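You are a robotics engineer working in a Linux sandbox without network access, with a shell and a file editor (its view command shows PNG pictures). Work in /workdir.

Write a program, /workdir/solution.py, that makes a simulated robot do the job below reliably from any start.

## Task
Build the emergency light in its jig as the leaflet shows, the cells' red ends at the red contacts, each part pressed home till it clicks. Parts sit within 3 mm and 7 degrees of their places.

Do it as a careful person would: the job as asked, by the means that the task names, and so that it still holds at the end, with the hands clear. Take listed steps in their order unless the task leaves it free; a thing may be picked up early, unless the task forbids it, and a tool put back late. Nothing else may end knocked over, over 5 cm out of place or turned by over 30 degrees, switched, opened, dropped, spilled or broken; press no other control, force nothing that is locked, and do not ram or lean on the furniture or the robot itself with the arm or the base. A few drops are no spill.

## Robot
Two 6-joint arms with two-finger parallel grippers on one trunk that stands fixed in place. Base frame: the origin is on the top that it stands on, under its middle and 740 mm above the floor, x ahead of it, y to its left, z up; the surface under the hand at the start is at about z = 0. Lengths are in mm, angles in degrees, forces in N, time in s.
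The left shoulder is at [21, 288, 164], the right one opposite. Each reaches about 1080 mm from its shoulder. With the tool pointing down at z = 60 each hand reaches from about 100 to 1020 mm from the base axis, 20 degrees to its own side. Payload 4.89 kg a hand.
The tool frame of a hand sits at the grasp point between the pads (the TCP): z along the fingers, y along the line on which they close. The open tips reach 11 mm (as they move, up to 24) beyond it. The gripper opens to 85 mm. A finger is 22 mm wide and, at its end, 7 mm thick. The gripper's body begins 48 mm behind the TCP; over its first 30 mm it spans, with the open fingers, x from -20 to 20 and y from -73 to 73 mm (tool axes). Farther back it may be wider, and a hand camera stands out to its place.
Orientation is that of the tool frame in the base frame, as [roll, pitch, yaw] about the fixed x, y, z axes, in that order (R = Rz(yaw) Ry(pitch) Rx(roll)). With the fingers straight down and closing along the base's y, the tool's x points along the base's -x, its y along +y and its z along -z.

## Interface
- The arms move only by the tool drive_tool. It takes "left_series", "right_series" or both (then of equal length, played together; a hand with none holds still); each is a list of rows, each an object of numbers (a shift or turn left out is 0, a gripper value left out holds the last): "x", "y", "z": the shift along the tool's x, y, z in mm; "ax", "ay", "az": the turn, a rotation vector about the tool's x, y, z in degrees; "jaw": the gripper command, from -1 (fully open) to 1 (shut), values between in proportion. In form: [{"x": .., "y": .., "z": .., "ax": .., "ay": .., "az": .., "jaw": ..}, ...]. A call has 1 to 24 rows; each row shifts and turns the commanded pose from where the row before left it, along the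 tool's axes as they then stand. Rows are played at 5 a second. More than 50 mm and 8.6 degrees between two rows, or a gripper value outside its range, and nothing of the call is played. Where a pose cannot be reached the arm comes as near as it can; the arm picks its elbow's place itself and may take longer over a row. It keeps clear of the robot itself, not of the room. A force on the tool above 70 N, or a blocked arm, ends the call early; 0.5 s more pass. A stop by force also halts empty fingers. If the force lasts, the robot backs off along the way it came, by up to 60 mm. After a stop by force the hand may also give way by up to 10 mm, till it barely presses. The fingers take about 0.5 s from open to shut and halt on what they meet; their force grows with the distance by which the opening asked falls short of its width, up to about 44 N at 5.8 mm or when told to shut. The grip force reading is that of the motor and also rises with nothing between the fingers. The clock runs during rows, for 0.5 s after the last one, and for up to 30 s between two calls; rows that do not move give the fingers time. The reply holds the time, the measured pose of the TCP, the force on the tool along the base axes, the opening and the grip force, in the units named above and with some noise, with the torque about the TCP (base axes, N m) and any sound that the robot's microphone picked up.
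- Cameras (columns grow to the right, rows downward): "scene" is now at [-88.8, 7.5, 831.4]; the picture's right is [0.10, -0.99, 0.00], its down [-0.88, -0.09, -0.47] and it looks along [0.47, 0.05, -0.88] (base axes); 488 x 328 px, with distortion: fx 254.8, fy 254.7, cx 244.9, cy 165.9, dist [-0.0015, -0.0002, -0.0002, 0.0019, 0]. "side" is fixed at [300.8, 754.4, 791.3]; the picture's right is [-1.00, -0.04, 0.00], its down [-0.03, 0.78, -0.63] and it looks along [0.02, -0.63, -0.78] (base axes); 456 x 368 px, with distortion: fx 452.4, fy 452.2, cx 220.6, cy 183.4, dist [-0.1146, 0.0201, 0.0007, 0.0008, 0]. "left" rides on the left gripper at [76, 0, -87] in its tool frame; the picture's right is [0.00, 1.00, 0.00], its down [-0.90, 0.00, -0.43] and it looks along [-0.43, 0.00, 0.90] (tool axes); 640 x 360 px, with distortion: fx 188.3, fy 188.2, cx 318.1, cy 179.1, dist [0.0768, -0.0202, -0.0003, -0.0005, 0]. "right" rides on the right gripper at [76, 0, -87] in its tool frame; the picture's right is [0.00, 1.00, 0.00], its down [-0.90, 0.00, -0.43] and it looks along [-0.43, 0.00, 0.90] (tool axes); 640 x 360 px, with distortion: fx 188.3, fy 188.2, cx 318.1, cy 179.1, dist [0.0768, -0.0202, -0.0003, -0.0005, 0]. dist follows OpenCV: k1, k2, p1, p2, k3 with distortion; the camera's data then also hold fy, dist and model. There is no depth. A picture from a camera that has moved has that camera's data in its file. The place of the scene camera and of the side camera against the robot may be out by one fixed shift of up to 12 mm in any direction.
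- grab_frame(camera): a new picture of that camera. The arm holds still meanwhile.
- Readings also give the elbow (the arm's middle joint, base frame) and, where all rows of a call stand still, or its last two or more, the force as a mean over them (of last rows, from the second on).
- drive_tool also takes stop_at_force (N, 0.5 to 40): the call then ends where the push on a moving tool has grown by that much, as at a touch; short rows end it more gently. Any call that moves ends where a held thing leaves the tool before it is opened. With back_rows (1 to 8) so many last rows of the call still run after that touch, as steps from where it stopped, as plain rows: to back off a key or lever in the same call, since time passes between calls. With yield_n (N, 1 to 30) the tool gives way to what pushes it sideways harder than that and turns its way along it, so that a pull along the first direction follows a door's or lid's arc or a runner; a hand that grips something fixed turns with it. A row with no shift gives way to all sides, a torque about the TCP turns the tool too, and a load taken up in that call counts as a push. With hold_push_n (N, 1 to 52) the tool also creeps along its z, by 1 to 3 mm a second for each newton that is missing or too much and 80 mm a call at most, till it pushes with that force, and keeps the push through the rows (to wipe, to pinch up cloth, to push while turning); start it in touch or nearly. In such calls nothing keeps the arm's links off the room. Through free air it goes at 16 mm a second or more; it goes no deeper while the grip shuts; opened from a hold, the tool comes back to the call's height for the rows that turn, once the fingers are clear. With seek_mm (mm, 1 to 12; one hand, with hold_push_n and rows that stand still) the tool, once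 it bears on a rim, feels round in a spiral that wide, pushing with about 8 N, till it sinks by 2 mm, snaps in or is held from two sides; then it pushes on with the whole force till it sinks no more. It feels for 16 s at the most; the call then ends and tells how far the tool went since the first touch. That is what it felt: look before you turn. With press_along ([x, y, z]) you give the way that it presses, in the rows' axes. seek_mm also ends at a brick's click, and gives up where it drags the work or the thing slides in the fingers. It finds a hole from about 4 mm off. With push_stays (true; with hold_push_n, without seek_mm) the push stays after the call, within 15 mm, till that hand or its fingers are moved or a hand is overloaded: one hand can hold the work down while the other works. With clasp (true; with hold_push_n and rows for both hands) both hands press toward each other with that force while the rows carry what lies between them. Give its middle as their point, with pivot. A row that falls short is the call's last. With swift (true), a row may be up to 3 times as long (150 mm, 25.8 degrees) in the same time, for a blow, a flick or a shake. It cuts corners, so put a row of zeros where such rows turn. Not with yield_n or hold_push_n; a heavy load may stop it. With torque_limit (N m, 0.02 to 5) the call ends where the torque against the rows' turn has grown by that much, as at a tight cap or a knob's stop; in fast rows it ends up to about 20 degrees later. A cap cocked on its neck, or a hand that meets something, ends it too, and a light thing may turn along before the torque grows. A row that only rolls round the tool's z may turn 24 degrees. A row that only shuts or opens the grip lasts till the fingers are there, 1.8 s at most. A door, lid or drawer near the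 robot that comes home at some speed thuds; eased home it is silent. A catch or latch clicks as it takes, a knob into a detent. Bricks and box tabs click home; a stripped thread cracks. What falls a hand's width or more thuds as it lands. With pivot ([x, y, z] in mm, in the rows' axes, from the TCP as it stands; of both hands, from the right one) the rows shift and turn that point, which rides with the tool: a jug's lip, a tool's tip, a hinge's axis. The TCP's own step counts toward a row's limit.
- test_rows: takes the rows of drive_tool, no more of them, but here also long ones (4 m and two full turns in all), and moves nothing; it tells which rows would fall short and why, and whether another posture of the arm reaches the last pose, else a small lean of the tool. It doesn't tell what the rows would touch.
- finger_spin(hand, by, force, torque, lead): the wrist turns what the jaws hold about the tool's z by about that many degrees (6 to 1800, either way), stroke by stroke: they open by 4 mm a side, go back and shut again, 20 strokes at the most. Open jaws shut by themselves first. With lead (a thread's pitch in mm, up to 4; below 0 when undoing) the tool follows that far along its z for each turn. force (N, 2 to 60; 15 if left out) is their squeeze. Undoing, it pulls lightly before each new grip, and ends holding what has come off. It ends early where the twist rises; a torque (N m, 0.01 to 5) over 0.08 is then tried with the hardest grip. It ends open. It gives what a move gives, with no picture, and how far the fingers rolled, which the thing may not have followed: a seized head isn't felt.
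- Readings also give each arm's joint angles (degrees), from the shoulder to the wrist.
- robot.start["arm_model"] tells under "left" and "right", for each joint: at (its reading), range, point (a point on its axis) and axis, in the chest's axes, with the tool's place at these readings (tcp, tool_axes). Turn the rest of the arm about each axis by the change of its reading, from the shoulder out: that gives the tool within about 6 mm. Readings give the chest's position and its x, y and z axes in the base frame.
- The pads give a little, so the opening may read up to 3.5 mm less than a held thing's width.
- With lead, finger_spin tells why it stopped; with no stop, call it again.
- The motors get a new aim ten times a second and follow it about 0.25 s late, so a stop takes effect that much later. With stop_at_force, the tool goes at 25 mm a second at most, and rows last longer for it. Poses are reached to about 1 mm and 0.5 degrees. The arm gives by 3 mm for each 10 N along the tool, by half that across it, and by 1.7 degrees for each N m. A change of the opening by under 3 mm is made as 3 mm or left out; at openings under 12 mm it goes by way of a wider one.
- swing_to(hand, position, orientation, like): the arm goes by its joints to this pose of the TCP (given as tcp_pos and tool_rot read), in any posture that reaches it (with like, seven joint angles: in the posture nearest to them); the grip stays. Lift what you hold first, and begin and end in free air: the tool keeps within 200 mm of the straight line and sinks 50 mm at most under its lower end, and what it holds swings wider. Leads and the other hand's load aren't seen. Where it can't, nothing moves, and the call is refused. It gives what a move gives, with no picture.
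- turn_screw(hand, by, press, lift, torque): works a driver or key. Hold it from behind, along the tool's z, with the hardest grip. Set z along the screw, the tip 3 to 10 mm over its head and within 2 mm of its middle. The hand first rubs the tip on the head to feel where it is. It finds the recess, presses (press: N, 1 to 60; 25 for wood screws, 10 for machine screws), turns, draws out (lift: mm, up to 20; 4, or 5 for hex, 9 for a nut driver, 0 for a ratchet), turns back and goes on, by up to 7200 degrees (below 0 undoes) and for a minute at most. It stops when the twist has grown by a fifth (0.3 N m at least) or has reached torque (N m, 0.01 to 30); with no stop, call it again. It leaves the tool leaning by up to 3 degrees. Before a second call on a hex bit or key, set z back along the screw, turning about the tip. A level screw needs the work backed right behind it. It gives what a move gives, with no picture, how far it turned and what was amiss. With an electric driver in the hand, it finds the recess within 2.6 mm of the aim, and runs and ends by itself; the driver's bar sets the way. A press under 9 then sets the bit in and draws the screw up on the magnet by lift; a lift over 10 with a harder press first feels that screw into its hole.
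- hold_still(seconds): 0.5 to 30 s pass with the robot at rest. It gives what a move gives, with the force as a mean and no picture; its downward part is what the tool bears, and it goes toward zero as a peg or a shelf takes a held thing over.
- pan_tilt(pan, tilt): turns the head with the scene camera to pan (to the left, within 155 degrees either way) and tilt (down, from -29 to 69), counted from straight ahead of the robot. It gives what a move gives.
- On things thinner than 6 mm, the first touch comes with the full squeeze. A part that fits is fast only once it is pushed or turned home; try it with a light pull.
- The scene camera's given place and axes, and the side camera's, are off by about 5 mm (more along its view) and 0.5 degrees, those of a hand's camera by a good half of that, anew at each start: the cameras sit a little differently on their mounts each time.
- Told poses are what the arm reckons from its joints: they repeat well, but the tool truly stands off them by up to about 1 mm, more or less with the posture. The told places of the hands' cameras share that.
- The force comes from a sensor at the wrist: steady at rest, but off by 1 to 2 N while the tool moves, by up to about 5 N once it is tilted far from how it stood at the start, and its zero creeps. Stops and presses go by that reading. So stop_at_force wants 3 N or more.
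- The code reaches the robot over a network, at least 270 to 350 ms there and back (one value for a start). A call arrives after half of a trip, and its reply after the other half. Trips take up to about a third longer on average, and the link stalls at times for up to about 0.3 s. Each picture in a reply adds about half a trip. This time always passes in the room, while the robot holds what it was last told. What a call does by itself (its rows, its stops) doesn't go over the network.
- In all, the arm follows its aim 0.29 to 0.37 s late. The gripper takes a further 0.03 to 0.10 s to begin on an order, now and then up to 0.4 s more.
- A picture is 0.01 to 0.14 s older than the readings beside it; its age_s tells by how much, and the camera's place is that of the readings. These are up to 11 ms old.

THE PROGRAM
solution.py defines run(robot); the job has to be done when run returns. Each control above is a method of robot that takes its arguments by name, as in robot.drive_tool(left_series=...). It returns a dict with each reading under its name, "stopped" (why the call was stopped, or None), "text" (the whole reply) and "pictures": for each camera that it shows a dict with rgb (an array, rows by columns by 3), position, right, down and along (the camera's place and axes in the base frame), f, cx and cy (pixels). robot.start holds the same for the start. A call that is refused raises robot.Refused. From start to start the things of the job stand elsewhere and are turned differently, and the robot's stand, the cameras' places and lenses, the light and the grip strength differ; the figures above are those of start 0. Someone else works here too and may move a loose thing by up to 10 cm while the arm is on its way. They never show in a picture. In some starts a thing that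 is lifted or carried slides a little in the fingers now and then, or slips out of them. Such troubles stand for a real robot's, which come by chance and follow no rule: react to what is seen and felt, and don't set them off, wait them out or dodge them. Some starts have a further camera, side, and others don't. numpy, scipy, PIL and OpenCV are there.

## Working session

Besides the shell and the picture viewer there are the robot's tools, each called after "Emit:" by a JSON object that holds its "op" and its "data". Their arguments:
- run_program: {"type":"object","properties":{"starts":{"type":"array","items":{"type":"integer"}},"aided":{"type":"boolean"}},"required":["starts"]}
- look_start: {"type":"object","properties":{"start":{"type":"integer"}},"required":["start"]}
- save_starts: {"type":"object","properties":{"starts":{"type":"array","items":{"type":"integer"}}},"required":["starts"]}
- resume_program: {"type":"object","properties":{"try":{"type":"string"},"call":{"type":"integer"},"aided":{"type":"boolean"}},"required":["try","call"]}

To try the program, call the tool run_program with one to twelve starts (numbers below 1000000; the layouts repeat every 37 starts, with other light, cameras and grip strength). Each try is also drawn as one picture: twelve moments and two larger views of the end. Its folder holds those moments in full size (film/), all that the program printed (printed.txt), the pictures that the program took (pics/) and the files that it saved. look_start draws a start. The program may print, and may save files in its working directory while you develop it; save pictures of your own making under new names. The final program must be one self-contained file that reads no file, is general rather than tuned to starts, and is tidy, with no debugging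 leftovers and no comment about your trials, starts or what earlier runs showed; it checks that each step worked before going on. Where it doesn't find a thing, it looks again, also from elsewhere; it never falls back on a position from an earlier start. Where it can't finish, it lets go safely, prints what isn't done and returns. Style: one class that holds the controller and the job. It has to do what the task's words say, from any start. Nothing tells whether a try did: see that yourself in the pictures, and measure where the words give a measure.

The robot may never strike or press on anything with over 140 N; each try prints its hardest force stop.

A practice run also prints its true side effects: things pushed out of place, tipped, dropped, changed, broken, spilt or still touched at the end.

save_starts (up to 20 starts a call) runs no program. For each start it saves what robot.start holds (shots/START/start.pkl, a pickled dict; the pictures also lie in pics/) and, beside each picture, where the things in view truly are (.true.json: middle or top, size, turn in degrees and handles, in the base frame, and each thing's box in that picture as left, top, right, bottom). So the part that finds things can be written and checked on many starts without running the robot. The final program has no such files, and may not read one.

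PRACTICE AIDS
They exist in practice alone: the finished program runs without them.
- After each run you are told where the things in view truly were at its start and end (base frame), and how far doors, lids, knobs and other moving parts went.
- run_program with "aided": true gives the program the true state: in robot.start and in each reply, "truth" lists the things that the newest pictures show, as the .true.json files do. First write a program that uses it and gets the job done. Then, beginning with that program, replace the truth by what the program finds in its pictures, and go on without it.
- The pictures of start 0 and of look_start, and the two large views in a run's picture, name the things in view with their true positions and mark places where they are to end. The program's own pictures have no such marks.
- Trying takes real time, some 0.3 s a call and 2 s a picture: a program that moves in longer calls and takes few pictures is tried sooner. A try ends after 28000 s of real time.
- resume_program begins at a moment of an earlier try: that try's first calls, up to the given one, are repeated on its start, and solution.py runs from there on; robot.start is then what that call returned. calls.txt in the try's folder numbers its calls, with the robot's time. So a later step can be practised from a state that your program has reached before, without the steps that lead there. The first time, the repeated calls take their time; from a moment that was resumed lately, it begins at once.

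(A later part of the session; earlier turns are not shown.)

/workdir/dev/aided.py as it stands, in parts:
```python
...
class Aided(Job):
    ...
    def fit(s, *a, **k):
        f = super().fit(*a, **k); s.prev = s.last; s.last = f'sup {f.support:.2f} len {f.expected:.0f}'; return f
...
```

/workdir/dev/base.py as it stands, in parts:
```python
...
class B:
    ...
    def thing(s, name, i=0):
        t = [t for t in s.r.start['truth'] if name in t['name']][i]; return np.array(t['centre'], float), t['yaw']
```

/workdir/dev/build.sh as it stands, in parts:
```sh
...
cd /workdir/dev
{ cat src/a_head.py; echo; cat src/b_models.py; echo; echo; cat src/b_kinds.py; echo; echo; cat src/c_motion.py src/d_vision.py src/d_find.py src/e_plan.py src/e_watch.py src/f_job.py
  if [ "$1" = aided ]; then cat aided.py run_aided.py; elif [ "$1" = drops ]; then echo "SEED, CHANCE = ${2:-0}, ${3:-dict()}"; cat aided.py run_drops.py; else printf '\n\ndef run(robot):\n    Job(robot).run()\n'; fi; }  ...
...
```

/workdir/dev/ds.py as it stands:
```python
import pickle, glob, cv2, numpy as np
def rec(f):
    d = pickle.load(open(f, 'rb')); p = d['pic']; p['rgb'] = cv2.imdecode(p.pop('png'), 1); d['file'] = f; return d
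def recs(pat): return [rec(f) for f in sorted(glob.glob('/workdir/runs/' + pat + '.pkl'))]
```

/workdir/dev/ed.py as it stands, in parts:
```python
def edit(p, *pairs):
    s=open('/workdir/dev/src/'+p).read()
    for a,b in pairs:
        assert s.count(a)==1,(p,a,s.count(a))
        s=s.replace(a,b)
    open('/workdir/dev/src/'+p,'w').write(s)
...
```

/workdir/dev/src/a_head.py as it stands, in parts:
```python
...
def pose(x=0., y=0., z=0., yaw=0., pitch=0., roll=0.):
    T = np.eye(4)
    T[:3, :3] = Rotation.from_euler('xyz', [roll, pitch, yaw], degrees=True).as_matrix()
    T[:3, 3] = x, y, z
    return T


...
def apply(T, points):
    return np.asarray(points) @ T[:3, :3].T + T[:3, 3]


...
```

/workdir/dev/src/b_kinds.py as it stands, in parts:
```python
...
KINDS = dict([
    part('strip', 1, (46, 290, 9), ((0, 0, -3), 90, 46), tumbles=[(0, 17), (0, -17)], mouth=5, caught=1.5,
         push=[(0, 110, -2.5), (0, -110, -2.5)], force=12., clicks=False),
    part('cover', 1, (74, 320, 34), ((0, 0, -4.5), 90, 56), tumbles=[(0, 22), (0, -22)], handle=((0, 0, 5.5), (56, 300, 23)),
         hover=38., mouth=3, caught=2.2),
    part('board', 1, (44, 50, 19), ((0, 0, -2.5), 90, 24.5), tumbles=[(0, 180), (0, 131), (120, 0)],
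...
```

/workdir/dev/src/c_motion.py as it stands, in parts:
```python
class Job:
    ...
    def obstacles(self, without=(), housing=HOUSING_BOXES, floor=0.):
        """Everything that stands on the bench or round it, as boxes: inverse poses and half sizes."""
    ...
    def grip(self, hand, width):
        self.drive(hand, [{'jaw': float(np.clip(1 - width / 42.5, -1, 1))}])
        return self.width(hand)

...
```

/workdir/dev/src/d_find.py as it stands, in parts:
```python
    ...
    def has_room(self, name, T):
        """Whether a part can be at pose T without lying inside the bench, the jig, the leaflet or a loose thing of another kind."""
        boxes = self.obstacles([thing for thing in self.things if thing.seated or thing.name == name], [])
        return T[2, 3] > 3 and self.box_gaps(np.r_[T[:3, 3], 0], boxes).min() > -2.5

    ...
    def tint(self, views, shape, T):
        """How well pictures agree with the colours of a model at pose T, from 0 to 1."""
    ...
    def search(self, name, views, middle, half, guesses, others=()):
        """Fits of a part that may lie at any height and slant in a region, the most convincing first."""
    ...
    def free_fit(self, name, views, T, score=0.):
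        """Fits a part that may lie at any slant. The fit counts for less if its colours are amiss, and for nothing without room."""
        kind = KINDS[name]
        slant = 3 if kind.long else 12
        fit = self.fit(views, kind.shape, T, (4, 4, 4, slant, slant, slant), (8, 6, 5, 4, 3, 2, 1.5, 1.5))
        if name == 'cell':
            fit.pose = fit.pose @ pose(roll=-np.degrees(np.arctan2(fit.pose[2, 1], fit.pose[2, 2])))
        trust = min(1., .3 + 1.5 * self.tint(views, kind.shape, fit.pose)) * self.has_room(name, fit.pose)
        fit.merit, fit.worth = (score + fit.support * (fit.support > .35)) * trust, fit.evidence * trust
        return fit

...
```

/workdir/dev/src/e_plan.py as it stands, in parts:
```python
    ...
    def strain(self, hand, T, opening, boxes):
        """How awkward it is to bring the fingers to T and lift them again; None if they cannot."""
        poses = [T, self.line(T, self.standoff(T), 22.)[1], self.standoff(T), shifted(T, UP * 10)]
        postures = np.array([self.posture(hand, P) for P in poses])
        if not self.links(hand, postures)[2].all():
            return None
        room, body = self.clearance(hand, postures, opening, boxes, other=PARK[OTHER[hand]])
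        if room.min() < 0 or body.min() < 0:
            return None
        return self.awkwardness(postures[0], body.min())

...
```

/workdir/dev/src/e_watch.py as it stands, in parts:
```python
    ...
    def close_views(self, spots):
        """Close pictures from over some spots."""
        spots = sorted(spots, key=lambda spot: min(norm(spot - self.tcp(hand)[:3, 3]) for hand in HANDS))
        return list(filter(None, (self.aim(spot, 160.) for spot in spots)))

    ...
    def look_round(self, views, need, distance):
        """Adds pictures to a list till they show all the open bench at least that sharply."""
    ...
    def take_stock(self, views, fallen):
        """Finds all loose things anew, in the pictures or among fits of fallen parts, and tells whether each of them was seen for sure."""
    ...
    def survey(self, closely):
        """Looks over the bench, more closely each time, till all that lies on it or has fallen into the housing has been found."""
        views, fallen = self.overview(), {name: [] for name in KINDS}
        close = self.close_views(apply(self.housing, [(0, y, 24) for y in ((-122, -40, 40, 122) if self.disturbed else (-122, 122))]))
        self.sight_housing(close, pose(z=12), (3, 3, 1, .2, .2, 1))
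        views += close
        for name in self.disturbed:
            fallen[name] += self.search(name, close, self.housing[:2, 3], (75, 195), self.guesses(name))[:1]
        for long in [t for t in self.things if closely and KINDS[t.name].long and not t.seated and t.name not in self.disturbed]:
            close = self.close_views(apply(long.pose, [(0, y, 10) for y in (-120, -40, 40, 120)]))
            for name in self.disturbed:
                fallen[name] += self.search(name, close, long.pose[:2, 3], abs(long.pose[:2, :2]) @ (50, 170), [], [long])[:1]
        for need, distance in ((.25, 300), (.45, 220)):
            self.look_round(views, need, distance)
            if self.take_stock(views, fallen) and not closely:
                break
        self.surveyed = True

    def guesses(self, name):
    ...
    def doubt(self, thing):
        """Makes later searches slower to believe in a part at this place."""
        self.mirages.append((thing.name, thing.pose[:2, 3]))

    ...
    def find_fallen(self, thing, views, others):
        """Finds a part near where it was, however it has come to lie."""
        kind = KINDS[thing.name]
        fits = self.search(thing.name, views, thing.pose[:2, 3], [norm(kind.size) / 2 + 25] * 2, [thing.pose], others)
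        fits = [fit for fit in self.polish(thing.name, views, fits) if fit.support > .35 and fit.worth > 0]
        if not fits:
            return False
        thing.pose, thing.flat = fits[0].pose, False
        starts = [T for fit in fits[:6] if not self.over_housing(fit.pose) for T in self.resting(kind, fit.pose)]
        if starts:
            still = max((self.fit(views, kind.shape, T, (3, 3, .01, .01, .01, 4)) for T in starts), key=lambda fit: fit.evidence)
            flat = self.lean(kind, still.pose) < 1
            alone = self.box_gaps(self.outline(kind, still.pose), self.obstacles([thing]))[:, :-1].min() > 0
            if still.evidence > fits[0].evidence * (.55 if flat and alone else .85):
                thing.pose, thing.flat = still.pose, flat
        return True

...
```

```bash
cd /workdir/dev; cat src/f_job*; cat aided.py run_aided.py run_drops.py
```

```text
    # ---- Handling the parts ----

    def take(self, thing, plan):
        """Looks at a part from just short of the grasp, takes it and lifts it. False if the arm cannot get there."""
        hand, grip = plan.hand, pose(yaw=plan.turn) @ plan.grip
        self.park(OTHER[hand])
        if not self.travel(hand, self.standoff(thing.pose @ grip), plan.opening, [thing.pose @ grip]):
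            return False
        self.locate(thing, hand)
        self.seize(thing, hand, thing.pose @ grip, inv(plan.grip), plan.width, plan.opening)
        return True

    def seize(self, thing, hand, T, held, width, opening):
        """Closes the fingers on a part at tool pose T, where it lies in the hand as `held` says, and lifts it."""
        if not self.drive(hand, self.rows(self.line(self.tcp(hand), T @ pose(z=-16), 5.) + self.line(T @ pose(z=-16), T, 4.)[1:]) + [STILL],
                          stop_at_force=6.):
            raise self.Setback(f'the fingers met something beside the {thing.name}')
        miss = (inv(T) @ self.tcp(hand))[:3, 3]
        if not -4.5 < self.grip(hand, 0) - width < 2.5:
            self.grip(hand, opening)
            self.doubt(thing)
            raise self.Setback(f'the fingers did not close on the {thing.name}')
        held = pose(x=-miss[0], z=-miss[2]) @ held
        self.load = Record(hand=hand, thing=thing, held=held, width=self.width(hand), slack=9, spheres=self.outline(KINDS[thing.name], held))
        T = self.tcp(hand)
        lift = [T, shifted(T, UP * 10), shifted(T, UP * 28)]
        if not self.in_reach(hand, lift):
            lift[2] = self.standoff(T)
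        self.drive(hand, self.rows(lift[:1] + self.line(*lift[1:], 10.)) + [STILL])
        self.check_hold()

    def check_hold(self):
        load = self.load
        load.thing.pose = self.tcp(load.hand) @ load.held
        if self.width(load.hand) < load.width - 5:
            self.load = None
            raise self.Setback(f'the {load.thing.name} has slipped out of the fingers')

    def lower(self, hand, T):
        """Lines the hand up over pose T and lowers it till it touches; tells how far over T it has stopped."""
        self.move(hand, shifted(T, UP * (self.tcp(hand)[2, 3] - T[2, 3])))
        self.move(hand, shifted(T, UP * -4), 4., stop_at_force=4.)
        return self.tcp(hand)[2, 3] - T[2, 3]

    def seek(self, hand):
        """Feels round with a light downward push till the held part sinks in."""
        self.drive(hand, [STILL], hold_push_n=10., seek_mm=4., press_along=[-float(v) for v in self.tcp(hand)[2, :3]])

    def bear_down(self, hand, limit):
        """Pushes straight down, harder step by step, till the part clicks or the force nears the limit, then eases off."""
        start, rest, depth = self.tcp(hand), self.reading[hand + '_force'][2], 0.
        while not self.clicked and depth < 24:
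            step = min(6., (limit - self.reading[hand + '_force'][2] + rest) / STIFFNESS)
            if step < 1.2:
                break
            depth += step
            if not self.drive(hand, self.rows(self.line(start, shifted(start, UP * -step), 3.)) + [STILL]):
                return
        sunk = start[2, 3] - self.tcp(hand)[2, 3]
        if depth - sunk > 1.5:
            self.drive(hand, self.rows([start, shifted(start, UP * (depth - sunk - 1))]))

    def release(self, spare=6.):
        load, self.load = self.load, None
        load.thing.pose, load.thing.failed = self.tcp(load.hand) @ load.held, set()
        self.grip(load.hand, load.width + spare)
        self.back_off(load.hand)

    def back_off(self, hand):
        T = self.tcp(hand)
        self.drive(hand, self.rows(self.line(T, T @ pose(z=-12), 12.) + self.line(T @ pose(z=-12), self.standoff(T), 14.)[1:]) + [STILL])

    def carry(self, target, height):
        """Carries the held part to a height over a pose, and sees how it lies in the fingers there."""
        hand, T = self.load.hand, target @ inv(self.load.held)
        arrived = self.travel(hand, shifted(T, UP * height), then=[T])
        self.check_hold()
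        return arrived

    def put_down(self, target):
        """Sets the held part down on the bench. False if the arm cannot get there or the part comes down on something."""
        hand, thing = self.load.hand, self.load.thing
        if not self.carry(target, 30):
            return False
        self.sight_load()
        gap = self.lower(hand, target @ inv(self.load.held))
        self.check_hold()
        if gap > self.load.slack:
            self.load.slack += 5
            self.move(hand, shifted(self.tcp(hand), UP * 25))
            return False
        self.release(9.)
        thing.pose = shifted(thing.pose, UP * (target[2, 3] - thing.pose[2, 3]))
        return True

    def set_aside(self):
        """Puts the held part down on the nearest free spot that the arm can reach, turned toward how it should lie."""
        load = self.load
        kind, boxes = KINDS[load.thing.name], self.obstacles([load.thing])
        laid = self.laid(kind, load.held, load.width + 9)[1]
        self.disturbed.add(load.thing.name)
        for limit, spot in itertools.product((40, np.inf), self.free_spots(load.thing)):
            targets = [pose(*spot, 0, yaw) @ laid for yaw in range(0, 360, 30)]
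            costs = [(self.strain(load.hand, T @ inv(load.held), load.width + 9, boxes), T) for T in targets
                     if self.box_gaps(self.outline(kind, T), boxes)[:, :-1].min() > 12]
            costs = [(cost, T) for cost, T in costs if cost is not None and cost < limit]
            if costs and self.put_down(min(costs, key=lambda way: way[0])[1]):
                return
        raise self.Setback(f'there is no place to put the {load.thing.name} down')

    def fit_in(self, seat):
        """Brings the held part into the guides of its seat, pushes it as far as the fingers may and lets go."""
        hand, thing = self.load.hand, self.load.thing
        kind = KINDS[thing.name]
        if not self.carry(self.housing @ seat, kind.hover):
            raise self.Setback(f'the {hand} hand finds no way to the seat of the {thing.name}')
        for _ in range(2):
            self.sight_load(seat)
            home = self.housing @ seat @ inv(self.load.held)
            self.clicked = False
            self.lower(hand, home)
            for feel in range(2 if kind.long else 4):
                if feel:
                    self.seek(hand)
                self.check_hold()
                gap = self.tcp(hand)[2, 3] - home[2, 3]
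                if kind.force and not self.clicked and -3.5 < gap < kind.mouth + 5 * (feel > 0 or kind.long):
                    self.bear_down(hand, kind.force)
                if self.clicked or self.tcp(hand)[2, 3] - home[2, 3] < kind.caught:
                    return self.release()
            self.move(hand, shifted(self.tcp(hand), UP * (home[2, 3] + kind.hover - self.tcp(hand)[2, 3])), 8.)
        raise self.Setback(f'the {thing.name} does not enter its seat')

    def press(self, thing, seat):
        """Presses a part home with the shut fingertips, and tells how far it then stands over its seat."""
        kind, gaps = KINDS[thing.name], []
        boxes = self.obstacles([t for t in self.things if t.seated or t is thing], [])
        for point in kind.push:
            ways = [(hand, grasp(apply(self.housing @ seat, point), yaw, 0)) for hand in HANDS for yaw in (0, 180)]
            ways = [(self.strain(hand, T, 0, boxes), hand, T) for hand, T in ways]
            ways = [(cost + 30 * self.parked(hand), hand, T) for cost, hand, T in ways if cost is not None]
            for _, hand, T in sorted(ways, key=lambda way: way[0]):
                self.park(OTHER[hand])
                if self.travel(hand, shifted(T, UP * 32), 0., [T]):
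                    break
            else:
                raise self.Setback(f'no hand can press the {thing.name}')
            if -3.5 < self.lower(hand, T) < kind.caught + 1:
                self.bear_down(hand, 56. if kind.clicks else 20.)
            gaps.append(self.tcp(hand)[2, 3] - T[2, 3])
            self.back_off(hand)
        return hand, max(gaps, key=abs)

    def take_out(self, thing, seat, gap):
        """Lifts a part that would not go home out of its guides and sets it aside."""
        kind = KINDS[thing.name]
        for (hand, flip), (_, target) in sorted(self.seatings(thing, seat).items(), key=lambda way: way[1][0]):
            grip = pose(yaw=flip) @ kind.grip
            T = shifted(self.housing @ target, UP * gap) @ grip
            self.park(OTHER[hand])
            if self.travel(hand, self.standoff(T), kind.width + 7, [T]):
                self.seize(thing, hand, T, inv(grip), kind.width, kind.width + 7)
                return self.set_aside()

    # ---- The job ----

    def lodged(self, thing, seat):
        """Whether a part has come to stand in the guides of its seat."""
        kind = KINDS[thing.name]
        offsets = [inv(self.housing @ seat) @ thing.pose @ pose(yaw=turn) for turn in kind.turns]
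        corners = block(0, (0, 0, 0), kind.size)[1]
        return any((abs(apply(T, corners) - corners) < (5, 5, kind.caught + 3)).all() and norm(T[:2, 3]) < 2.5 for T in offsets)

    def bring(self, thing, seat):
        """Gets a part into the guides of its seat, by way of free spots where need be."""
        for _ in range(6):
            self.inspect(thing)
            if self.lodged(thing, seat) and 'press' not in thing.failed:
                return thing.failed.add('press')
            for plan in itertools.islice((plan for plan in self.plans(thing, seat) if plan.key not in thing.failed), 30):
                thing.failed.add(plan.key)
                if self.take(thing, plan):
                    break
            else:
                thing.failed.clear()
                self.doubt(thing)
                raise self.Setback(f'no hand can take the {thing.name}')
            if plan.final:
                return self.fit_in(plan.target)
            if plan.target is None or not self.put_down(plan.target):
                self.set_aside()
        raise self.Setback(f'the {thing.name} does not come to lie as needed')

    def install(self, thing, seat):
        """Fits one part and makes sure that it is home."""
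        kind, self.clicked = KINDS[thing.name], False
        self.bring(thing, seat)
        if not self.clicked:
            hand, gap = self.press(thing, seat)
            if not (self.clicked or abs(gap) < (.8 if kind.clicks else 2.) and self.confirm(thing, seat, hand)):
                if -2 < gap < kind.mouth:
                    self.take_out(thing, seat, gap)
                raise self.Setback(f'the {thing.name} is not home')
        thing.pose, thing.seated = self.housing @ seat, True
        self.assembly = model(self.assembly.solids + placed(seat, kind.shape.solids), 2.5)
        if all(t.seated for t in self.things if t.name == thing.name):
            self.disturbed.discard(thing.name)

    def recover(self):
        """Frees the hands after a setback and gets them off the bench."""
        if self.load and self.width(self.load.hand) < self.load.width - 5:
            self.load.thing.pose = self.tcp(self.load.hand) @ self.load.held
            self.load = None
        for hand in HANDS:
            if self.tcp(hand)[2, 3] < 62:
                if self.load:
                    self.move(hand, shifted(self.tcp(hand), UP * 25), 10.)
                else:
                    self.back_off(hand)
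        if self.load:
            self.set_aside()

    def step(self, name, seat):
        """Carries out one step of the leaflet, with new attempts after setbacks."""
        for attempt in range(ATTEMPTS):
            try:
                self.recover()
                if self.surveyed:
                    self.check_leaflet()
                else:
                    self.survey(closely=attempt > 1)
                thing = self.choose(name, apply(self.housing, seat[:3, 3]))
                thing.attempts += 1
                return self.install(thing, seat)
            except self.Setback as setback:
                print(f'Trying again: {setback}.')
                self.surveyed = False
                self.disturbed.add(name)
        raise self.Setback(f'the {name} could not be fitted')

    def let_go(self):
        """Lowers a part that is still held onto whatever is under it, and opens the fingers."""
        if self.load:
            T = self.tcp(self.load.hand)
            self.lower(self.load.hand, shifted(T, -UP * T[2, 3]))
            self.release()

    def retire(self):
        """Leaves the hands empty and clear of the work."""
        for action in (self.recover, self.let_go, *(lambda hand=hand: self.park(hand) for hand in HANDS)):
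            try:
                action()
            except (self.Setback, self.robot.Refused) as trouble:
                print(f'While clearing the hands: {trouble}.')

    def run(self):
        left = list(STEPS)
        try:
            while left:
                self.step(left[0][0], pose(*left[0][1]))
                left.pop(0)
            print('The emergency light is built.')
        except (self.Setback, self.robot.Refused) as trouble:
            print(f'Stopped: {trouble}. Not fitted: {", ".join(name for name, _ in left)}.')
        self.retire()


import pickle, time, traceback
def from_truth(t):
    n = t['name']; c = t['centre']; yaw = t['yaw']
    for key, name in [('grommet', 'grommet'), ('board', 'board'), ('red fuse', 'fuse'), ('terminal', 'terminal'), ('green cell', 'cell'), ('strip', 'strip'), ('cap', 'cap'), ('dome', 'dome'), ('cover', 'cover'), ('rest', 'rest'), ('stand', 'stand'), ('housing', 'housing'), ('leaflet', 'leaflet')]:
        if key in n: break
    else: return None, None
    if name in ('housing', 'leaflet'): return name, pose(c[0], c[1], 0, yaw + 90)
    if name == 'grommet' and t['tilt'] > 45: return name, pose(c[0], c[1], c[2], yaw + 90) @ pose(roll=90)
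    if name == 'fuse' and t['tilt'] > 45: return name, pose(c[0], c[1], c[2], yaw + 270) @ pose(roll=90)
    z = c[2] if abs(c[2] - KINDS[name].size[2] / 2) > 1 else KINDS[name].size[2] / 2
    return name, pose(c[0], c[1], z, yaw + 90)


class Aided(Job):
    last = prev = ''; n = 0; truth = []; tag = ''; about = None
    def note(s, *a):
        with open('log.txt', 'a') as f: print(f"{s.reading['clock']:6.1f}", *a, file=f)
    def drive(s, hand, rows, **o):
        ok = super().drive(hand, rows, **o); r = s.reading
        extra = [l for l in r['text'].split('\n') if not l.startswith(('left_', 'right_', 'chest', 'head', 'clock', 'left joints', 'right joints', 'hardest'))]
        s.note('   ', hand[0], len(rows), r[hand + '_tcp_pos'], r[hand + '_tool_rot'], 'F', r[hand + '_force'], 'w', r[hand + '_gripper_width'], *[e[:200] for e in extra])
        return ok
    def look(s, hand):
        grab = s.robot.grab_frame; got = []
        robot = s.robot; s.robot = Record(grab_frame=lambda **k: (got.append(grab(**k)), got[0])[1])
        try: v = super().look(hand)
        finally: s.robot = robot
        r = got[0]; s.n += 1; s.truth = r.get('truth', [])
        names = [f.name for f in traceback.extract_stack()][::-1]
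        tag = next(n for n in names[1:] if n not in ('aim', '<listcomp>', '<genexpr>', 'close_views', 'look'))
        pic = dict(r['pictures'][hand]); pic['png'] = cv2.imencode('.png', pic.pop('rgb'))[1]; thing = s.about
        load = s.load and dict(hand=s.load.hand, held=s.load.held, name=s.load.thing.name)
        pickle.dump(dict(pic=pic, truth=s.truth, hand=hand, tag=tag, tcp={k: s.tcp(k) for k in HANDS}, width={k: s.width(k) for k in HANDS}, base=s.base, load=load, disturbed=set(s.disturbed), assembly=s.assembly.solids, mount=dict(s.mount), cast=dict(s.cast), leaflet=s.leaflet,
                         thing=thing and (thing.name, thing.pose), things=[(t.name, t.pose, t.seated) for t in s.things], housing=s.housing), open(f'v{s.n:03d}_{tag}_{thing.name if thing else ""}.pkl', 'wb'))
        s.note('look', s.n, tag); return v
    def error(s, name, T):
        c = [(from_truth(t)[1], t) for t in s.truth if from_truth(t)[0] == name]
        if not c: return 'unknown'
        P, t = min(c, key=lambda c: norm(c[0][:3, 3] - T[:3, 3]))
        a = np.degrees(np.arctan2(T[1, 0], T[0, 0]) - np.arctan2(P[1, 0], P[0, 0]))
        if name in ('grommet', 'fuse') and t['tilt'] > 45: a = np.degrees(np.arctan2(T[1, 2], T[0, 2]) - np.arctan2(P[1, 2], P[0, 2]))
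        m = 360 if name in ('cell', 'grommet', 'fuse') and t['tilt'] > 45 or name == 'cell' else 180
        a = 0 if name in ('cap', 'dome') else (a + m / 2) % m - m / 2
        c = np.array(t['centre']) * (1, 1, name not in ('housing', 'leaflet'))
        return f"{np.round(T[:3, 3] - c, 1)} {a:.1f} tilt {t['tilt']}"
    def fit(s, *a, **k):
        f = super().fit(*a, **k); s.prev = s.last; s.last = f'sup {f.support:.2f} len {f.expected:.0f}'; return f
    def take_stock(s, views, ih):
        sure = super().take_stock(views, ih); s.note('STOCK', len(views), sure, [(t.name, np.round(t.pose[:3, 3]).astype(int).tolist()) for t in s.things if not t.seated]); return sure
    def overview(s):
        v = super().overview(); s.note('OVERVIEW', s.error('housing', s.housing), s.error('leaflet', s.leaflet)); return v
    def inspect(s, thing, *a):
        s.about = thing
        try: super().inspect(thing, *a)
        finally: s.note('INSPECT', thing.name, s.error(thing.name, thing.pose), s.last, 'flat' if thing.flat else 'FALLEN lean %.0f' % s.lean(KINDS[thing.name], thing.pose), np.round(thing.pose[:3, 3]), 'mytilt %.0f' % np.degrees(np.arccos(np.clip(thing.pose[2, 2], -1, 1))))
    def locate(s, thing, hand):
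        try: super().locate(thing, hand)
        finally: s.note('LOCATE', thing.name, s.error(thing.name, thing.pose), s.last)
    def sight_load(s, seat=None):
        L = s.load; before = L.held; s.inhand = None; super().sight_load(seat); T = s.tcp(L.hand)
        s.note('LOAD', L.thing.name, 'before', s.error(L.thing.name, T @ before), 'after', s.error(L.thing.name, T @ L.held), s.inhand or s.prev + ' ' + s.last)
    def sight_housing(s, *a):
        s.inhand = s.last; super().sight_housing(*a); s.note('HOUSING', s.error('housing', s.housing), s.last)
    def confirm(s, thing, seat, hand):
        ok = super().confirm(thing, seat, hand); s.note('DONE', thing.name, ok, s.clicked, s.error(thing.name, s.housing @ seat), s.last); return ok
    def take(s, thing, plan):
        ok = super().take(thing, plan); s.note('TAKE', thing.name, plan.key, plan.final, round(plan.cost), ok); return ok
    def lower(s, *a):
        g = super().lower(*a); s.note('GAP', round(g, 1)); return g
    def seek(s, hand):
        super().seek(hand); s.note('SEEK')
    def install(s, thing, seat):
        super().install(thing, seat); s.note('HOME', thing.name, s.clicked)
    def recover(s):
        s.note('STEP'); return super().recover()
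    def set_aside(s):
        s.note('ASIDE', s.load.thing.name); return super().set_aside()
    def press(s, *a):
        r = super().press(*a); s.note('PRESS', r[0], round(r[1], 1), s.clicked); return r
    class Setback(Job.Setback):
        def __init__(s, text):
            super().__init__(text)
            with open('log.txt', 'a') as f: print('       SETBACK', text, file=f)


def run(robot):
    job = Aided(robot); job.run(); job.note('cpu', time.process_time())
class Drops(Aided):
    armed = None
    def __init__(s, robot):
        super().__init__(robot); s.rng = np.random.default_rng(int(robot.start['pictures']['left']['rgb'].sum()) + SEED); s.dropped = set()
    def carry(s, target, height):
        name, hand = s.load.thing.name, s.load.hand
        if s.armed == 'wait' and (s.over_housing(target) or s.rng.random() < .3):
            s.armed = 'hover' if s.rng.random() < .15 and s.over_housing(target) else 'way'
        r = super().carry(target, height)
        if s.armed == 'hover':
            s.armed = None; s.note('DROP hover', name); s.grip(hand, s.load.width + 10); s.grip(hand, 0); s.check_hold()
        return r
    def drive(s, hand, rows, **o):
        if s.armed == 'way' and s.load and s.load.hand == hand and len(rows) > 2 and not o:
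            s.armed = None; k = int(len(rows) * (1 - s.rng.random() ** 1.6 * .9)); k = min(max(k - 2, 0), len(rows) - 2); rows = [dict(r) for r in rows[:k + 2]]
            rows[k]['jaw'] = float(1 - min(85, s.load.width + 14) / 42.5); s.note('DROP way', s.load.thing.name, k)
            super().drive(hand, rows); super().drive(hand, [{'x': 0.}]); s.grip(hand, 0); return False
        return super().drive(hand, rows, **o)
    def step(s, name, seat):
        s.armed = 'wait' if name not in s.dropped and s.rng.random() < CHANCE.get(name, CHANCE['all']) else None
        if s.armed: s.dropped.add(name)
        super().step(name, seat)


def run(robot):
    global ATTEMPTS
    ATTEMPTS = 5
    job = Drops(robot); job.run(); job.note('cpu', time.process_time())
```

```bash
cd /workdir/dev; cat ed.py; cat resid.py; cat ev.sh; cat /tmp/ev.py; ls /tmp/*.py | tail -40; ls /workdir/runs | tail -12
```

```text
def edit(p, *pairs):
    s=open('/workdir/dev/src/'+p).read()
    for a,b in pairs:
        assert s.count(a)==1,(p,a,s.count(a))
        s=s.replace(a,b)
    open('/workdir/dev/src/'+p,'w').write(s)
def cut(p,a,b,new):
    s=open('/workdir/dev/src/'+p).read(); i=s.index(a); k=s.index(b,i+1) if b else len(s)
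    open('/workdir/dev/src/'+p,'w').write(s[:i]+new+s[k:])
exec(open('vis.py').read())
import collections
def truthpose(d,name,near):
    c=[from_truth(t)[1] for t in d['truth'] if from_truth(t)[0]==name]
    return min(c,key=lambda P:norm(P[:3,3]-near[:3,3])) if c else None
def resid(j,v,shape,T,acc,reach=3):
    P,N,C,L=j.contour(v,shape,T)
    if not len(P): return
    off,st,gain=j.edges(v,P,N,C,reach); loc=apply(inv(T),P); n=N@T[:3,:3]
    for p,nn,c,o,s,g in zip(loc,n,C,off,st,gain):
        a=np.argmax(abs(nn))
        if abs(nn[a])>.85: acc[(int(c),'xyz'[a]+'-+'[int(nn[a]>0)],int(round(p[a]/3)*3))].append((o/norm(g),s,p[a]))
def report(acc):
    for k in sorted(acc):
        a=np.array(acc[k]); g=a[a[:,1]>.3]
        if len(a)>12: print('  ',k,len(a),'at %.1f'%a[:,2].mean(),'off %.2f sd %.2f'%(np.median(g[:,0]),g[:,0].std()) if len(g) else '', 'str %.2f'%a[:,1].mean())
def replay(d,j=None):
    j=j or new_job(); j.mount=dict(d['mount']); j.cast=dict(d['cast']); j.housing=d['housing']; j.leaflet=d['leaflet']
    return j,mkview(j,d)
np.set_printoptions(precision=2,suppress=True,linewidth=160)
def truemount(run,hand,names=('grommet','board','fuse','terminal','cell','cap','dome','stand','rest','strip')):
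    j=new_job(); A=[];b=[]
    for f in sorted(glob.glob(f'/workdir/runs/{run}/v*.pkl')):
        if not any(k in f for k in('inspect','locate','look_round')): continue
        d=rec(f)
        if d['hand']!=hand: continue
        j,v=replay(d,j); last=d['mount'][hand]
        for t in d['truth']:
            n,T=from_truth(t)
            if n not in names or T[2,3]>14 or (abs(T[0,3]-d['housing'][0,3])<40 and abs(T[1,3]-d['housing'][1,3])<170): continue
            if j.sharpness(v,T[None,:3,3]+UP*12)[0]<.45: continue
            if n=='cell': T[2,3]=13 if T[2,3]>10 else 7
            F=j.fit([v],KINDS[n].shape,T,(2,2,.01,.01,.01,3),(3,2,1.5,1.5))
            if F.support<.6: continue
            e=F.pose[:3,3]-T[:3,3]; q=v.pose[:3,:3].T@(T[:3,3]-v.pose[:3,3]); ray=(T[:3,3]+UP*4-v.pose[:3,3]); Pm=np.eye(3)-np.outer(ray/ray[2],UP)
            fq=v.pose[:3,:3].T@(T[:3,3]-v.tool[:3,3]-v.tool[:3,2]*5)
            J=np.c_[v.pose[:3,:3], v.pose[:3,:3]@np.array([np.cross(a,fq) for a in np.eye(3)]).T*np.pi/180, np.eye(3)]
            A.append((Pm@J)[:2]); b.append(e[:2])
    A=np.vstack(A); b=np.concatenate(b); pri=np.diag(.5/np.array([2,2,2,.5,.5,.5,1,1,1]))
    x=np.linalg.lstsq(np.vstack([A,pri]),np.r_[b,np.zeros(9)],rcond=None)[0]
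    print(run,hand[0],len(b)//2,'shift',x[:3],'rot',x[3:6],'arm',x[6:],'rms %.2f -> %.2f'%(b.std(),(b-A@x).std()),'mount',last[:3,3])
def surveys(run):
    out=[]; cur=[]
    for f in sorted(glob.glob(f'/workdir/runs/{run}/v*.pkl')):
        if any(k in f for k in ('overview','survey','look_round')):
            if 'overview' in f and cur and 'overview' not in cur[-1]: out.append(cur); cur=[]
            cur.append(f)
        elif cur: out.append(cur); cur=[]
    if cur: out.append(cur)
    return [c for c in out if len(c)>3]
def load_survey(run,k=0,n=99):
    ds=[rec(f) for f in surveys(run)[k][:n]]; j=new_job(); views=[]
    for d in ds:
        d['mount']=ds[-1]['mount']; d['cast']=ds[-1]['cast']; j,v=replay(d,j); views.append(v)
    truth={}
    for d in ds:
        for t in d['truth']: truth[t['name']+str(t['centre'])]=from_truth(t)
    j.things=[Record(name=a,pose=b,seated=True) for a,b,c in ds[-1]['things'] if c]
    return j,views,list(truth.values())
def stock_report(run,k=0,n=99,only=None,disturbed=()):
    j,views,truth=load_survey(run,k,n); ch=j.bench_chart(views); out=[]; j.disturbed=set(disturbed)
    for name,k in KINDS.items():
        want=k.count-sum(t.name==name for t in j.things)
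        if not want: continue
        old=j.finds; got=[]
        j.finds=lambda *a:(got.extend(old(*a)),list(got))[1]
        fits=j.pick_out(ch,name,want); j.finds=old
        c=[P for n,P in truth if n==name]
        dist=lambda f:min([norm(P[:2,3]-f.pose[:2,3]) for P in c]+[999])
        false=sorted([f for f in got if dist(f)>25 and c],key=lambda f:-f.merit)
        t=lambda f:'%d/%d'%(f.merit*100,f.support*100)
        bad=len(fits)<want or any(dist(f)>8 and c or f.merit<.95 for f in fits) or false and false[0].merit>min([f.merit for f in fits]+[9])-.15
        if bad or not only: out.append(name[:5]+' '+','.join(t(f)+('!%d@%d,%d'%(dist(f),*f.pose[:2,3]) if dist(f)>6 and c else '') for f in fits)+(' MISSING' if len(fits)<want else '')+(f' (x{t(false[0])})' if false else ''))
    print(run,len(views),' '.join(out)); return j,ch
def inspections(run):
    out=[]; cur=[]
    for f in sorted(glob.glob(f'/workdir/runs/{run}/v*.pkl'))+['_']:
        if '_inspect_' in f and (not cur or cur[-1].split('_')[-1]==f.split('_')[-1]): cur.append(f)
        else:
            if cur: out.append(cur)
            cur=[f] if '_inspect_' in f else []
    return out
def load_inspection(files):
    ds=[rec(f) for f in files]; j=new_job(); views=[]
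    for d in ds: j,v=replay(d,j); views.append(v)
    d=ds[0]; j.assembly=model(d['assembly'],2.5); j.disturbed=d['disturbed']
    j.things=[Record(name=a,pose=b,seated=c,flat=True,failed=set(),attempts=0) for a,b,c in d['things']]
    thing=next(t for t in j.things if t.name==d['thing'][0] and np.allclose(t.pose,d['thing'][1]))
    c=[t for d in ds for t in d['truth'] if from_truth(t)[0]==thing.name]
    t=min(c,key=lambda t:norm(np.array(t['centre'][:2])-thing.pose[:2,3])) if c else None
    return j,views,thing,t
#!/bin/bash
cd /workdir/dev; export OMP_NUM_THREADS=1
(K=0 python3 - < ${1:-/tmp/ev.py} > /tmp/o0.txt 2>&1 &  K=1 python3 - < ${1:-/tmp/ev.py} > /tmp/o1.txt 2>&1; wait); cat /tmp/o0.txt /tmp/o1.txt | sort -n | sed -e 's/  */ /g' | cut -c1-${W:-200} | paste -sd'|'
exec(open('resid.py').read())
import os
S=pickle.load(open('/tmp/insp.pkl','rb'))
ks=eval(os.environ.get('KS','range(len(S))'))
for k in list(ks)[int(os.environ['K'])::2]:
    j,views,thing,t=load_inspection(S[k]); t0=time.time()
    ok=j.find_fallen(thing,views,[x for x in j.things if x is not thing and not x.seated]); kind=KINDS[thing.name]
    tilt=np.degrees(np.arccos(np.clip(thing.pose[2,2],-1,1)))
    if thing.name=='grommet': lean=j.lean(kind,thing.pose)
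    e=thing.pose[:3,3]-t['centre'] if t else np.zeros(3)
    bad=not ok or norm(e)>2.2 or t and thing.name not in('cell','grommet') and abs(tilt-t['tilt'])>4 or t is None or (t['centre'][2]<10 and t['tilt'] in (0,90) and not thing.flat)
    if bad or os.environ.get('ALL'): print(k,thing.name[:4],'' if ok else 'NOTFOUND',e.round().astype(int),'tilt %.0f'%tilt,t and t['tilt'],'flat' if thing.flat else '','z%.0f'%thing.pose[2,3],flush=True)
/tmp/c1.py
/tmp/c2.py
/tmp/c3.py
/tmp/e.py
/tmp/e2.py
/tmp/ev.py
/tmp/p.py
/tmp/tab.py
/tmp/test_seek.py
/tmp/x.py
/tmp/y.py
025_start12
025_start13
025_start14
025_start9
026_start15
026_start16
026_start17
026_start18
026_start19
026_start20
026_start21
026_start22
```

```bash
cd /workdir/dev; cp -r src /tmp/src_026; cat > /tmp/e.py <<'EOF'
exec(open('ed.py').read())
edit('d_find.py',
 ('''        """Whether a part can be at pose T without lying inside the bench, the jig, the leaflet or a loose thing of another kind."""
        boxes = self.obstacles([thing for thing in self.things if thing.seated or thing.name == name], [])
''','''        """Whether a part can be at pose T without lying inside the bench, the jig, the leaflet, another loose thing or a fitted twin."""
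        boxes = self.obstacles([thing for thing in self.things if thing.seated != (thing.name == name)], [])
'''),
 ('''        trust = min(1., .3 + 1.5 * self.tint(views, kind.shape, fit.pose)) * self.has_room(name, fit.pose)
        fit.merit, fit.worth = (score + fit.support * (fit.support > .35)) * trust, fit.evidence * trust
''','''        tint = self.tint(views, kind.shape, fit.pose)
        fit.trust = min(1., tint / .75 if name == 'grommet' else .3 + 1.5 * tint) * self.has_room(name, fit.pose)
        fit.merit, fit.worth = (score + fit.support * (fit.support > .35)) * fit.trust, fit.evidence * fit.trust
'''))
edit('f_job.py',
 ('''            self.grip(hand, opening)
            self.doubt(thing)
''','''            self.grip(hand, opening)
'''),
 ('''                thing.failed.clear()
                self.doubt(thing)
''','''                thing.failed.clear()
'''))
edit('e_watch.py',
 ('''        thing.pose, thing.flat = fits[0].pose, False
''','''        thing.pose, thing.flat = fits[0].pose, False
        if fits[0].support * fits[0].trust < .55:
            self.doubt(thing)
'''),
 ('''        for long in [t for t in self.things if closely and KINDS[t.name].long and not t.seated and t.name not in self.disturbed]:
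            close = self.close_views(apply(long.pose, [(0, y, 10) for y in (-120, -40, 40, 120)]))
            for name in self.disturbed:
                fallen[name] += self.search(name, close, long.pose[:2, 3], abs(long.pose[:2, :2]) @ (50, 170), [], [long])[:1]
        for need, distance in ((.25, 300), (.45, 220)):
            self.look_round(views, need, distance)
            if self.take_stock(views, fallen) and not closely:
                break
        self.surveyed = True
''','''        self.look_round(views, .25, 300)
        if not self.take_stock(views, fallen) or closely:
            for long in [t for t in self.things if self.disturbed - {t.name} and KINDS[t.name].long and not t.seated]:
                close = self.close_views(apply(long.pose, [(0, y, 10) for y in (-120, -40, 40, 120)]))
                for name in self.disturbed - {long.name}:
                    fallen[name] += self.search(name, close, long.pose[:2, 3], abs(long.pose[:2, :2]) @ (50, 170), [], [long])[:1]
            self.look_round(views, .45, 220)
            self.take_stock(views, fallen)
        self.surveyed = True
'''))
edit('e_plan.py',
 ('''        if room.min() < 0 or body.min() < 0:
            return None
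''','''        if room.min() < 0 or body.min() < -15 or body[2] < 0:
            return None
'''))
EOF
python3 - < /tmp/e.py; cat /workdir/runs/026_start19/printed.txt; grep -n "SETBACK\|DROP" /workdir/runs/026_start19/log.txt; cat hl.sh lg.sh
```

```text
Trying again: no hand can take the grommet.
Trying again: the fingers did not close on the grommet.
Trying again: the left hand was stopped on its way.
Trying again: the board has slipped out of the fingers.
Trying again: the left hand was stopped on its way.
Trying again: no terminal is to be seen.
Trying again: the left hand was stopped on its way.
Trying again: the right hand was stopped on its way.
Trying again: the right hand was stopped on its way.
Trying again: the right hand finds no way clear of the bench.
Trying again: the right hand finds no way clear of the bench.
Trying again: the right hand finds no way clear of the bench.
Trying again: the right hand finds no way clear of the bench.
Stopped: the cap could not be fitted. Not fitted: cap, dome, dome, cover.
While clearing the hands: the right hand finds no way clear of the bench.
97:       SETBACK no hand can take the grommet
155:       SETBACK the fingers did not close on the grommet
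234: 527.1 DROP way grommet 3
238:       SETBACK the left hand was stopped on its way
411: 906.0 DROP hover board
414:       SETBACK the board has slipped out of the fingers
490:1084.2 DROP way fuse 5
494:       SETBACK the left hand was stopped on its way
595:       SETBACK no terminal is to be seen
654:1464.7 DROP way terminal 8
658:       SETBACK the left hand was stopped on its way
837:1821.0 DROP way cell 8
841:       SETBACK the right hand was stopped on its way
990:2096.7 DROP way cap 0
994:       SETBACK the right hand was stopped on its way
1063:       SETBACK the right hand finds no way clear of the bench
1067:       SETBACK the right hand finds no way clear of the bench
1070:       SETBACK the right hand finds no way clear of the bench
1073:       SETBACK the right hand finds no way clear of the bench
1074:       SETBACK the cap could not be fitted
1076:       SETBACK the right hand finds no way clear of the bench
#!/bin/bash
# hl.sh run from to : high-level log lines between two clock times
awk -v a=${2:-0} -v b=${3:-99999} '{ if ($1+0>0) t=$1+0; if (t>=a && t<=b) print }' /workdir/runs/$1/log.txt | grep -E "${P:-DROP|SETBACK|INSPECT|TAKE|ASIDE|PRESS|HOME|SKIPPED|GAP|SEEK|LOCATE|DONE}" | sed -e 's/  */ /g' | cut -c1-${W:-150}
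#!/bin/bash
# lg.sh run pattern before after
grep -E "$2" -B${3:-0} -A${4:-0} -m${5:-1} /workdir/runs/$1/log.txt | sed -e 's/stopped in row \([0-9]*\) ([a-z]* hand): the force on the tool changed.*/TOUCH/' -e 's/stopped in row.*it sank and bears.*/SANK/' -e 's/the [a-z]* tool went since the first touch:/went/' | cut -c1-${W:-170}
```

```bash
cd /workdir/dev; sed -n 1050,1076p /workdir/runs/026_start19/log.txt | cut -c1-200; ls /workdir/runs/026_start19/v*.pkl | tail -4; cat vis.py | head -40
```

```text
2231.4     r 10 [402.1, -208.1, 28.1] [-179.4, 37.1, -178.8] F [-1.1, 3.4, 0.5] w 25.7
2233.0     r 1 [402.1, -208.1, 28.0] [-179.4, 37.1, -178.8] F [-0.9, 3.3, 0.4] w 12.4
2235.1     r 4 [401.7, -208.2, 56.1] [-179.4, 37.1, -178.8] F [-0.5, 3.4, -0.4] w 12.4
2235.1 TAKE cap ('right', 5, -38, 0) False 26 True
2235.1 ASIDE cap
2240.2     r 18 [418.1, -223.8, 55.6] [179.9, -30.1, 120.0] F [0.9, 2.0, -0.4] w 12.4
2240.2 look 281 sight_load
2240.2 LOAD cap before [ 0.   0.2 -0.2] 0.0 tilt 23 after [-0.3  0.8  0.1] 0.0 tilt 23 sup 0.94 len 277 sup 0.87 len 28
2242.1     r 2 [418.3, -224.7, 55.8] [179.8, -30.1, 120.0] F [0.3, 2.0, -0.5] w 12.4
2244.9     r 10 [418.7, -224.7, 26.6] [-180.0, -29.6, 120.0] F [0.9, 1.5, 0.9] w 12.4 stopped in row 10 (right hand): the force on the tool changed by as much as was asked; the commanded pose now lies
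2244.9 GAP 1.5
2246.3     r 1 [418.6, -224.7, 26.5] [-180.0, -29.6, 120.0] F [0.7, 1.8, -0.3] w 21.6
2248.3     r 5 [426.8, -239.0, 64.3] [-180.0, -29.6, 120.0] F [0.0, 1.5, -0.5] w 21.6
       SETBACK the right hand finds no way clear of the bench
2248.3 INSPECT cap [  0.4  -0.2 -30.4] 0.0 tilt 23 sup 0.87 len 28 FALLEN lean 22 [ 410. -210.   10.] mytilt 22
2248.3 STEP
2258.8     l 1 [419.3, 400.0, 430.2] [-179.9, 0.2, -179.7] F [-0.3, 0.4, 0.7] w 85.2
       SETBACK the right hand finds no way clear of the bench
2258.8 STEP
2260.1     l 1 [419.3, 400.0, 430.2] [-179.9, 0.2, -179.7] F [0.2, 0.5, 0.5] w 85.2
       SETBACK the right hand finds no way clear of the bench
2260.1 STEP
2261.5     l 1 [419.3, 400.0, 430.2] [-179.9, 0.2, -179.7] F [0.3, 0.6, 0.9] w 85.2
       SETBACK the right hand finds no way clear of the bench
       SETBACK the cap could not be fitted
2261.5 STEP
       SETBACK the right hand finds no way clear of the bench
/workdir/runs/026_start19/v278_inspect_cap.pkl
/workdir/runs/026_start19/v279_inspect_cap.pkl
/workdir/runs/026_start19/v280_locate_cap.pkl
/workdir/runs/026_start19/v281_sight_load_cap.pkl
import pickle, glob, sys, time
exec(''.join(open(f'/workdir/dev/src/{n}.py').read() + '\n' for n in ['a_head', 'b_models', 'b_kinds', 'c_motion', 'd_vision', 'd_find', 'e_plan', 'e_watch', 'f_job']))
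import cam
from ds import rec, recs
exec(open('/workdir/dev/aided.py').read().split('class Aided')[0])
def set_state(j, d):
    j.reading = {}
    for h in HANDS:
        T = d['tcp'][h]; j.reading[h + '_tcp_pos'] = T[:3, 3]; j.reading[h + '_tool_rot'] = list(Rotation.from_matrix(T[:3, :3]).as_euler('xyz', degrees=True)); j.reading[h + '_gripper_width'] = d['width'][h]
    j.base = d['base']
def new_job(): return Job(Record(start=pickle.load(open('/workdir/shots/0/start.pkl', 'rb'))))
def mkview(j, d): set_state(j, d); return j.view(d['hand'], d['pic'])
def job_for(run):
    j = new_job()
    for d in recs(run + '/v00[12]*'): j.calibrate(mkview(j, d))
    j.housing = recs(run + '/v003*')[0]['housing']; return j
def euler(T): return np.round(np.r_[T[:3, 3], Rotation.from_matrix(T[:3, :3]).as_euler('xyz', degrees=True)[::-1]], 2)
def show(v, g=110): return np.clip(v.rgb * g, 0, 255).astype(np.uint8)
def overlay(j, v, shape, T, half=(33, 33), k=6, at=None, g=110):
    c = j.project(v, T[:3, 3] if at is None else at)[0]; M = np.array([[k, 0, -k * (c[0] - half[0])], [0, k, -k * (c[1] - half[1])]], float)
    im = cv2.warpAffine(show(v, g), M, (2 * half[0] * k, 2 * half[1] * k), flags=cv2.INTER_CUBIC)
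    if shape is not None:
        P = j.contour(v, shape, T)[0]
        for u in j.project(v, P)[0] @ M[:, :2].T + M[:, 2]: cv2.circle(im, tuple(np.int32(u * 16)), 14, (255, 0, 255), -1, cv2.LINE_AA, 4)
    return im
def ortho(j, v, T, half, res=.15, z=0, g=110):
    a, b = np.arange(half[0], -half[0], -res), np.arange(half[1], -half[1], -res); U, V = np.meshgrid(a, b, indexing='ij')
    m = j.project(v, apply(T, np.dstack([U, V, 0 * U + z])))[0].astype(np.float32); im = cv2.remap(show(v, g), m[..., 0], m[..., 1], cv2.INTER_CUBIC)
    for x in range(-160, 161, 5):
        r = int(round((half[0] - x) / res)); c = int(round((half[1] - x) / res)); L = 10 if x % 10 == 0 else 5
        if 0 <= r < len(a): im[r, :L] = im[r, -L:] = (255, 255, 0) if x else (255, 0, 0)
        if 0 <= c < len(b): im[:L, c] = im[-L:, c] = (255, 255, 0) if x else (255, 0, 0)
    return im
```

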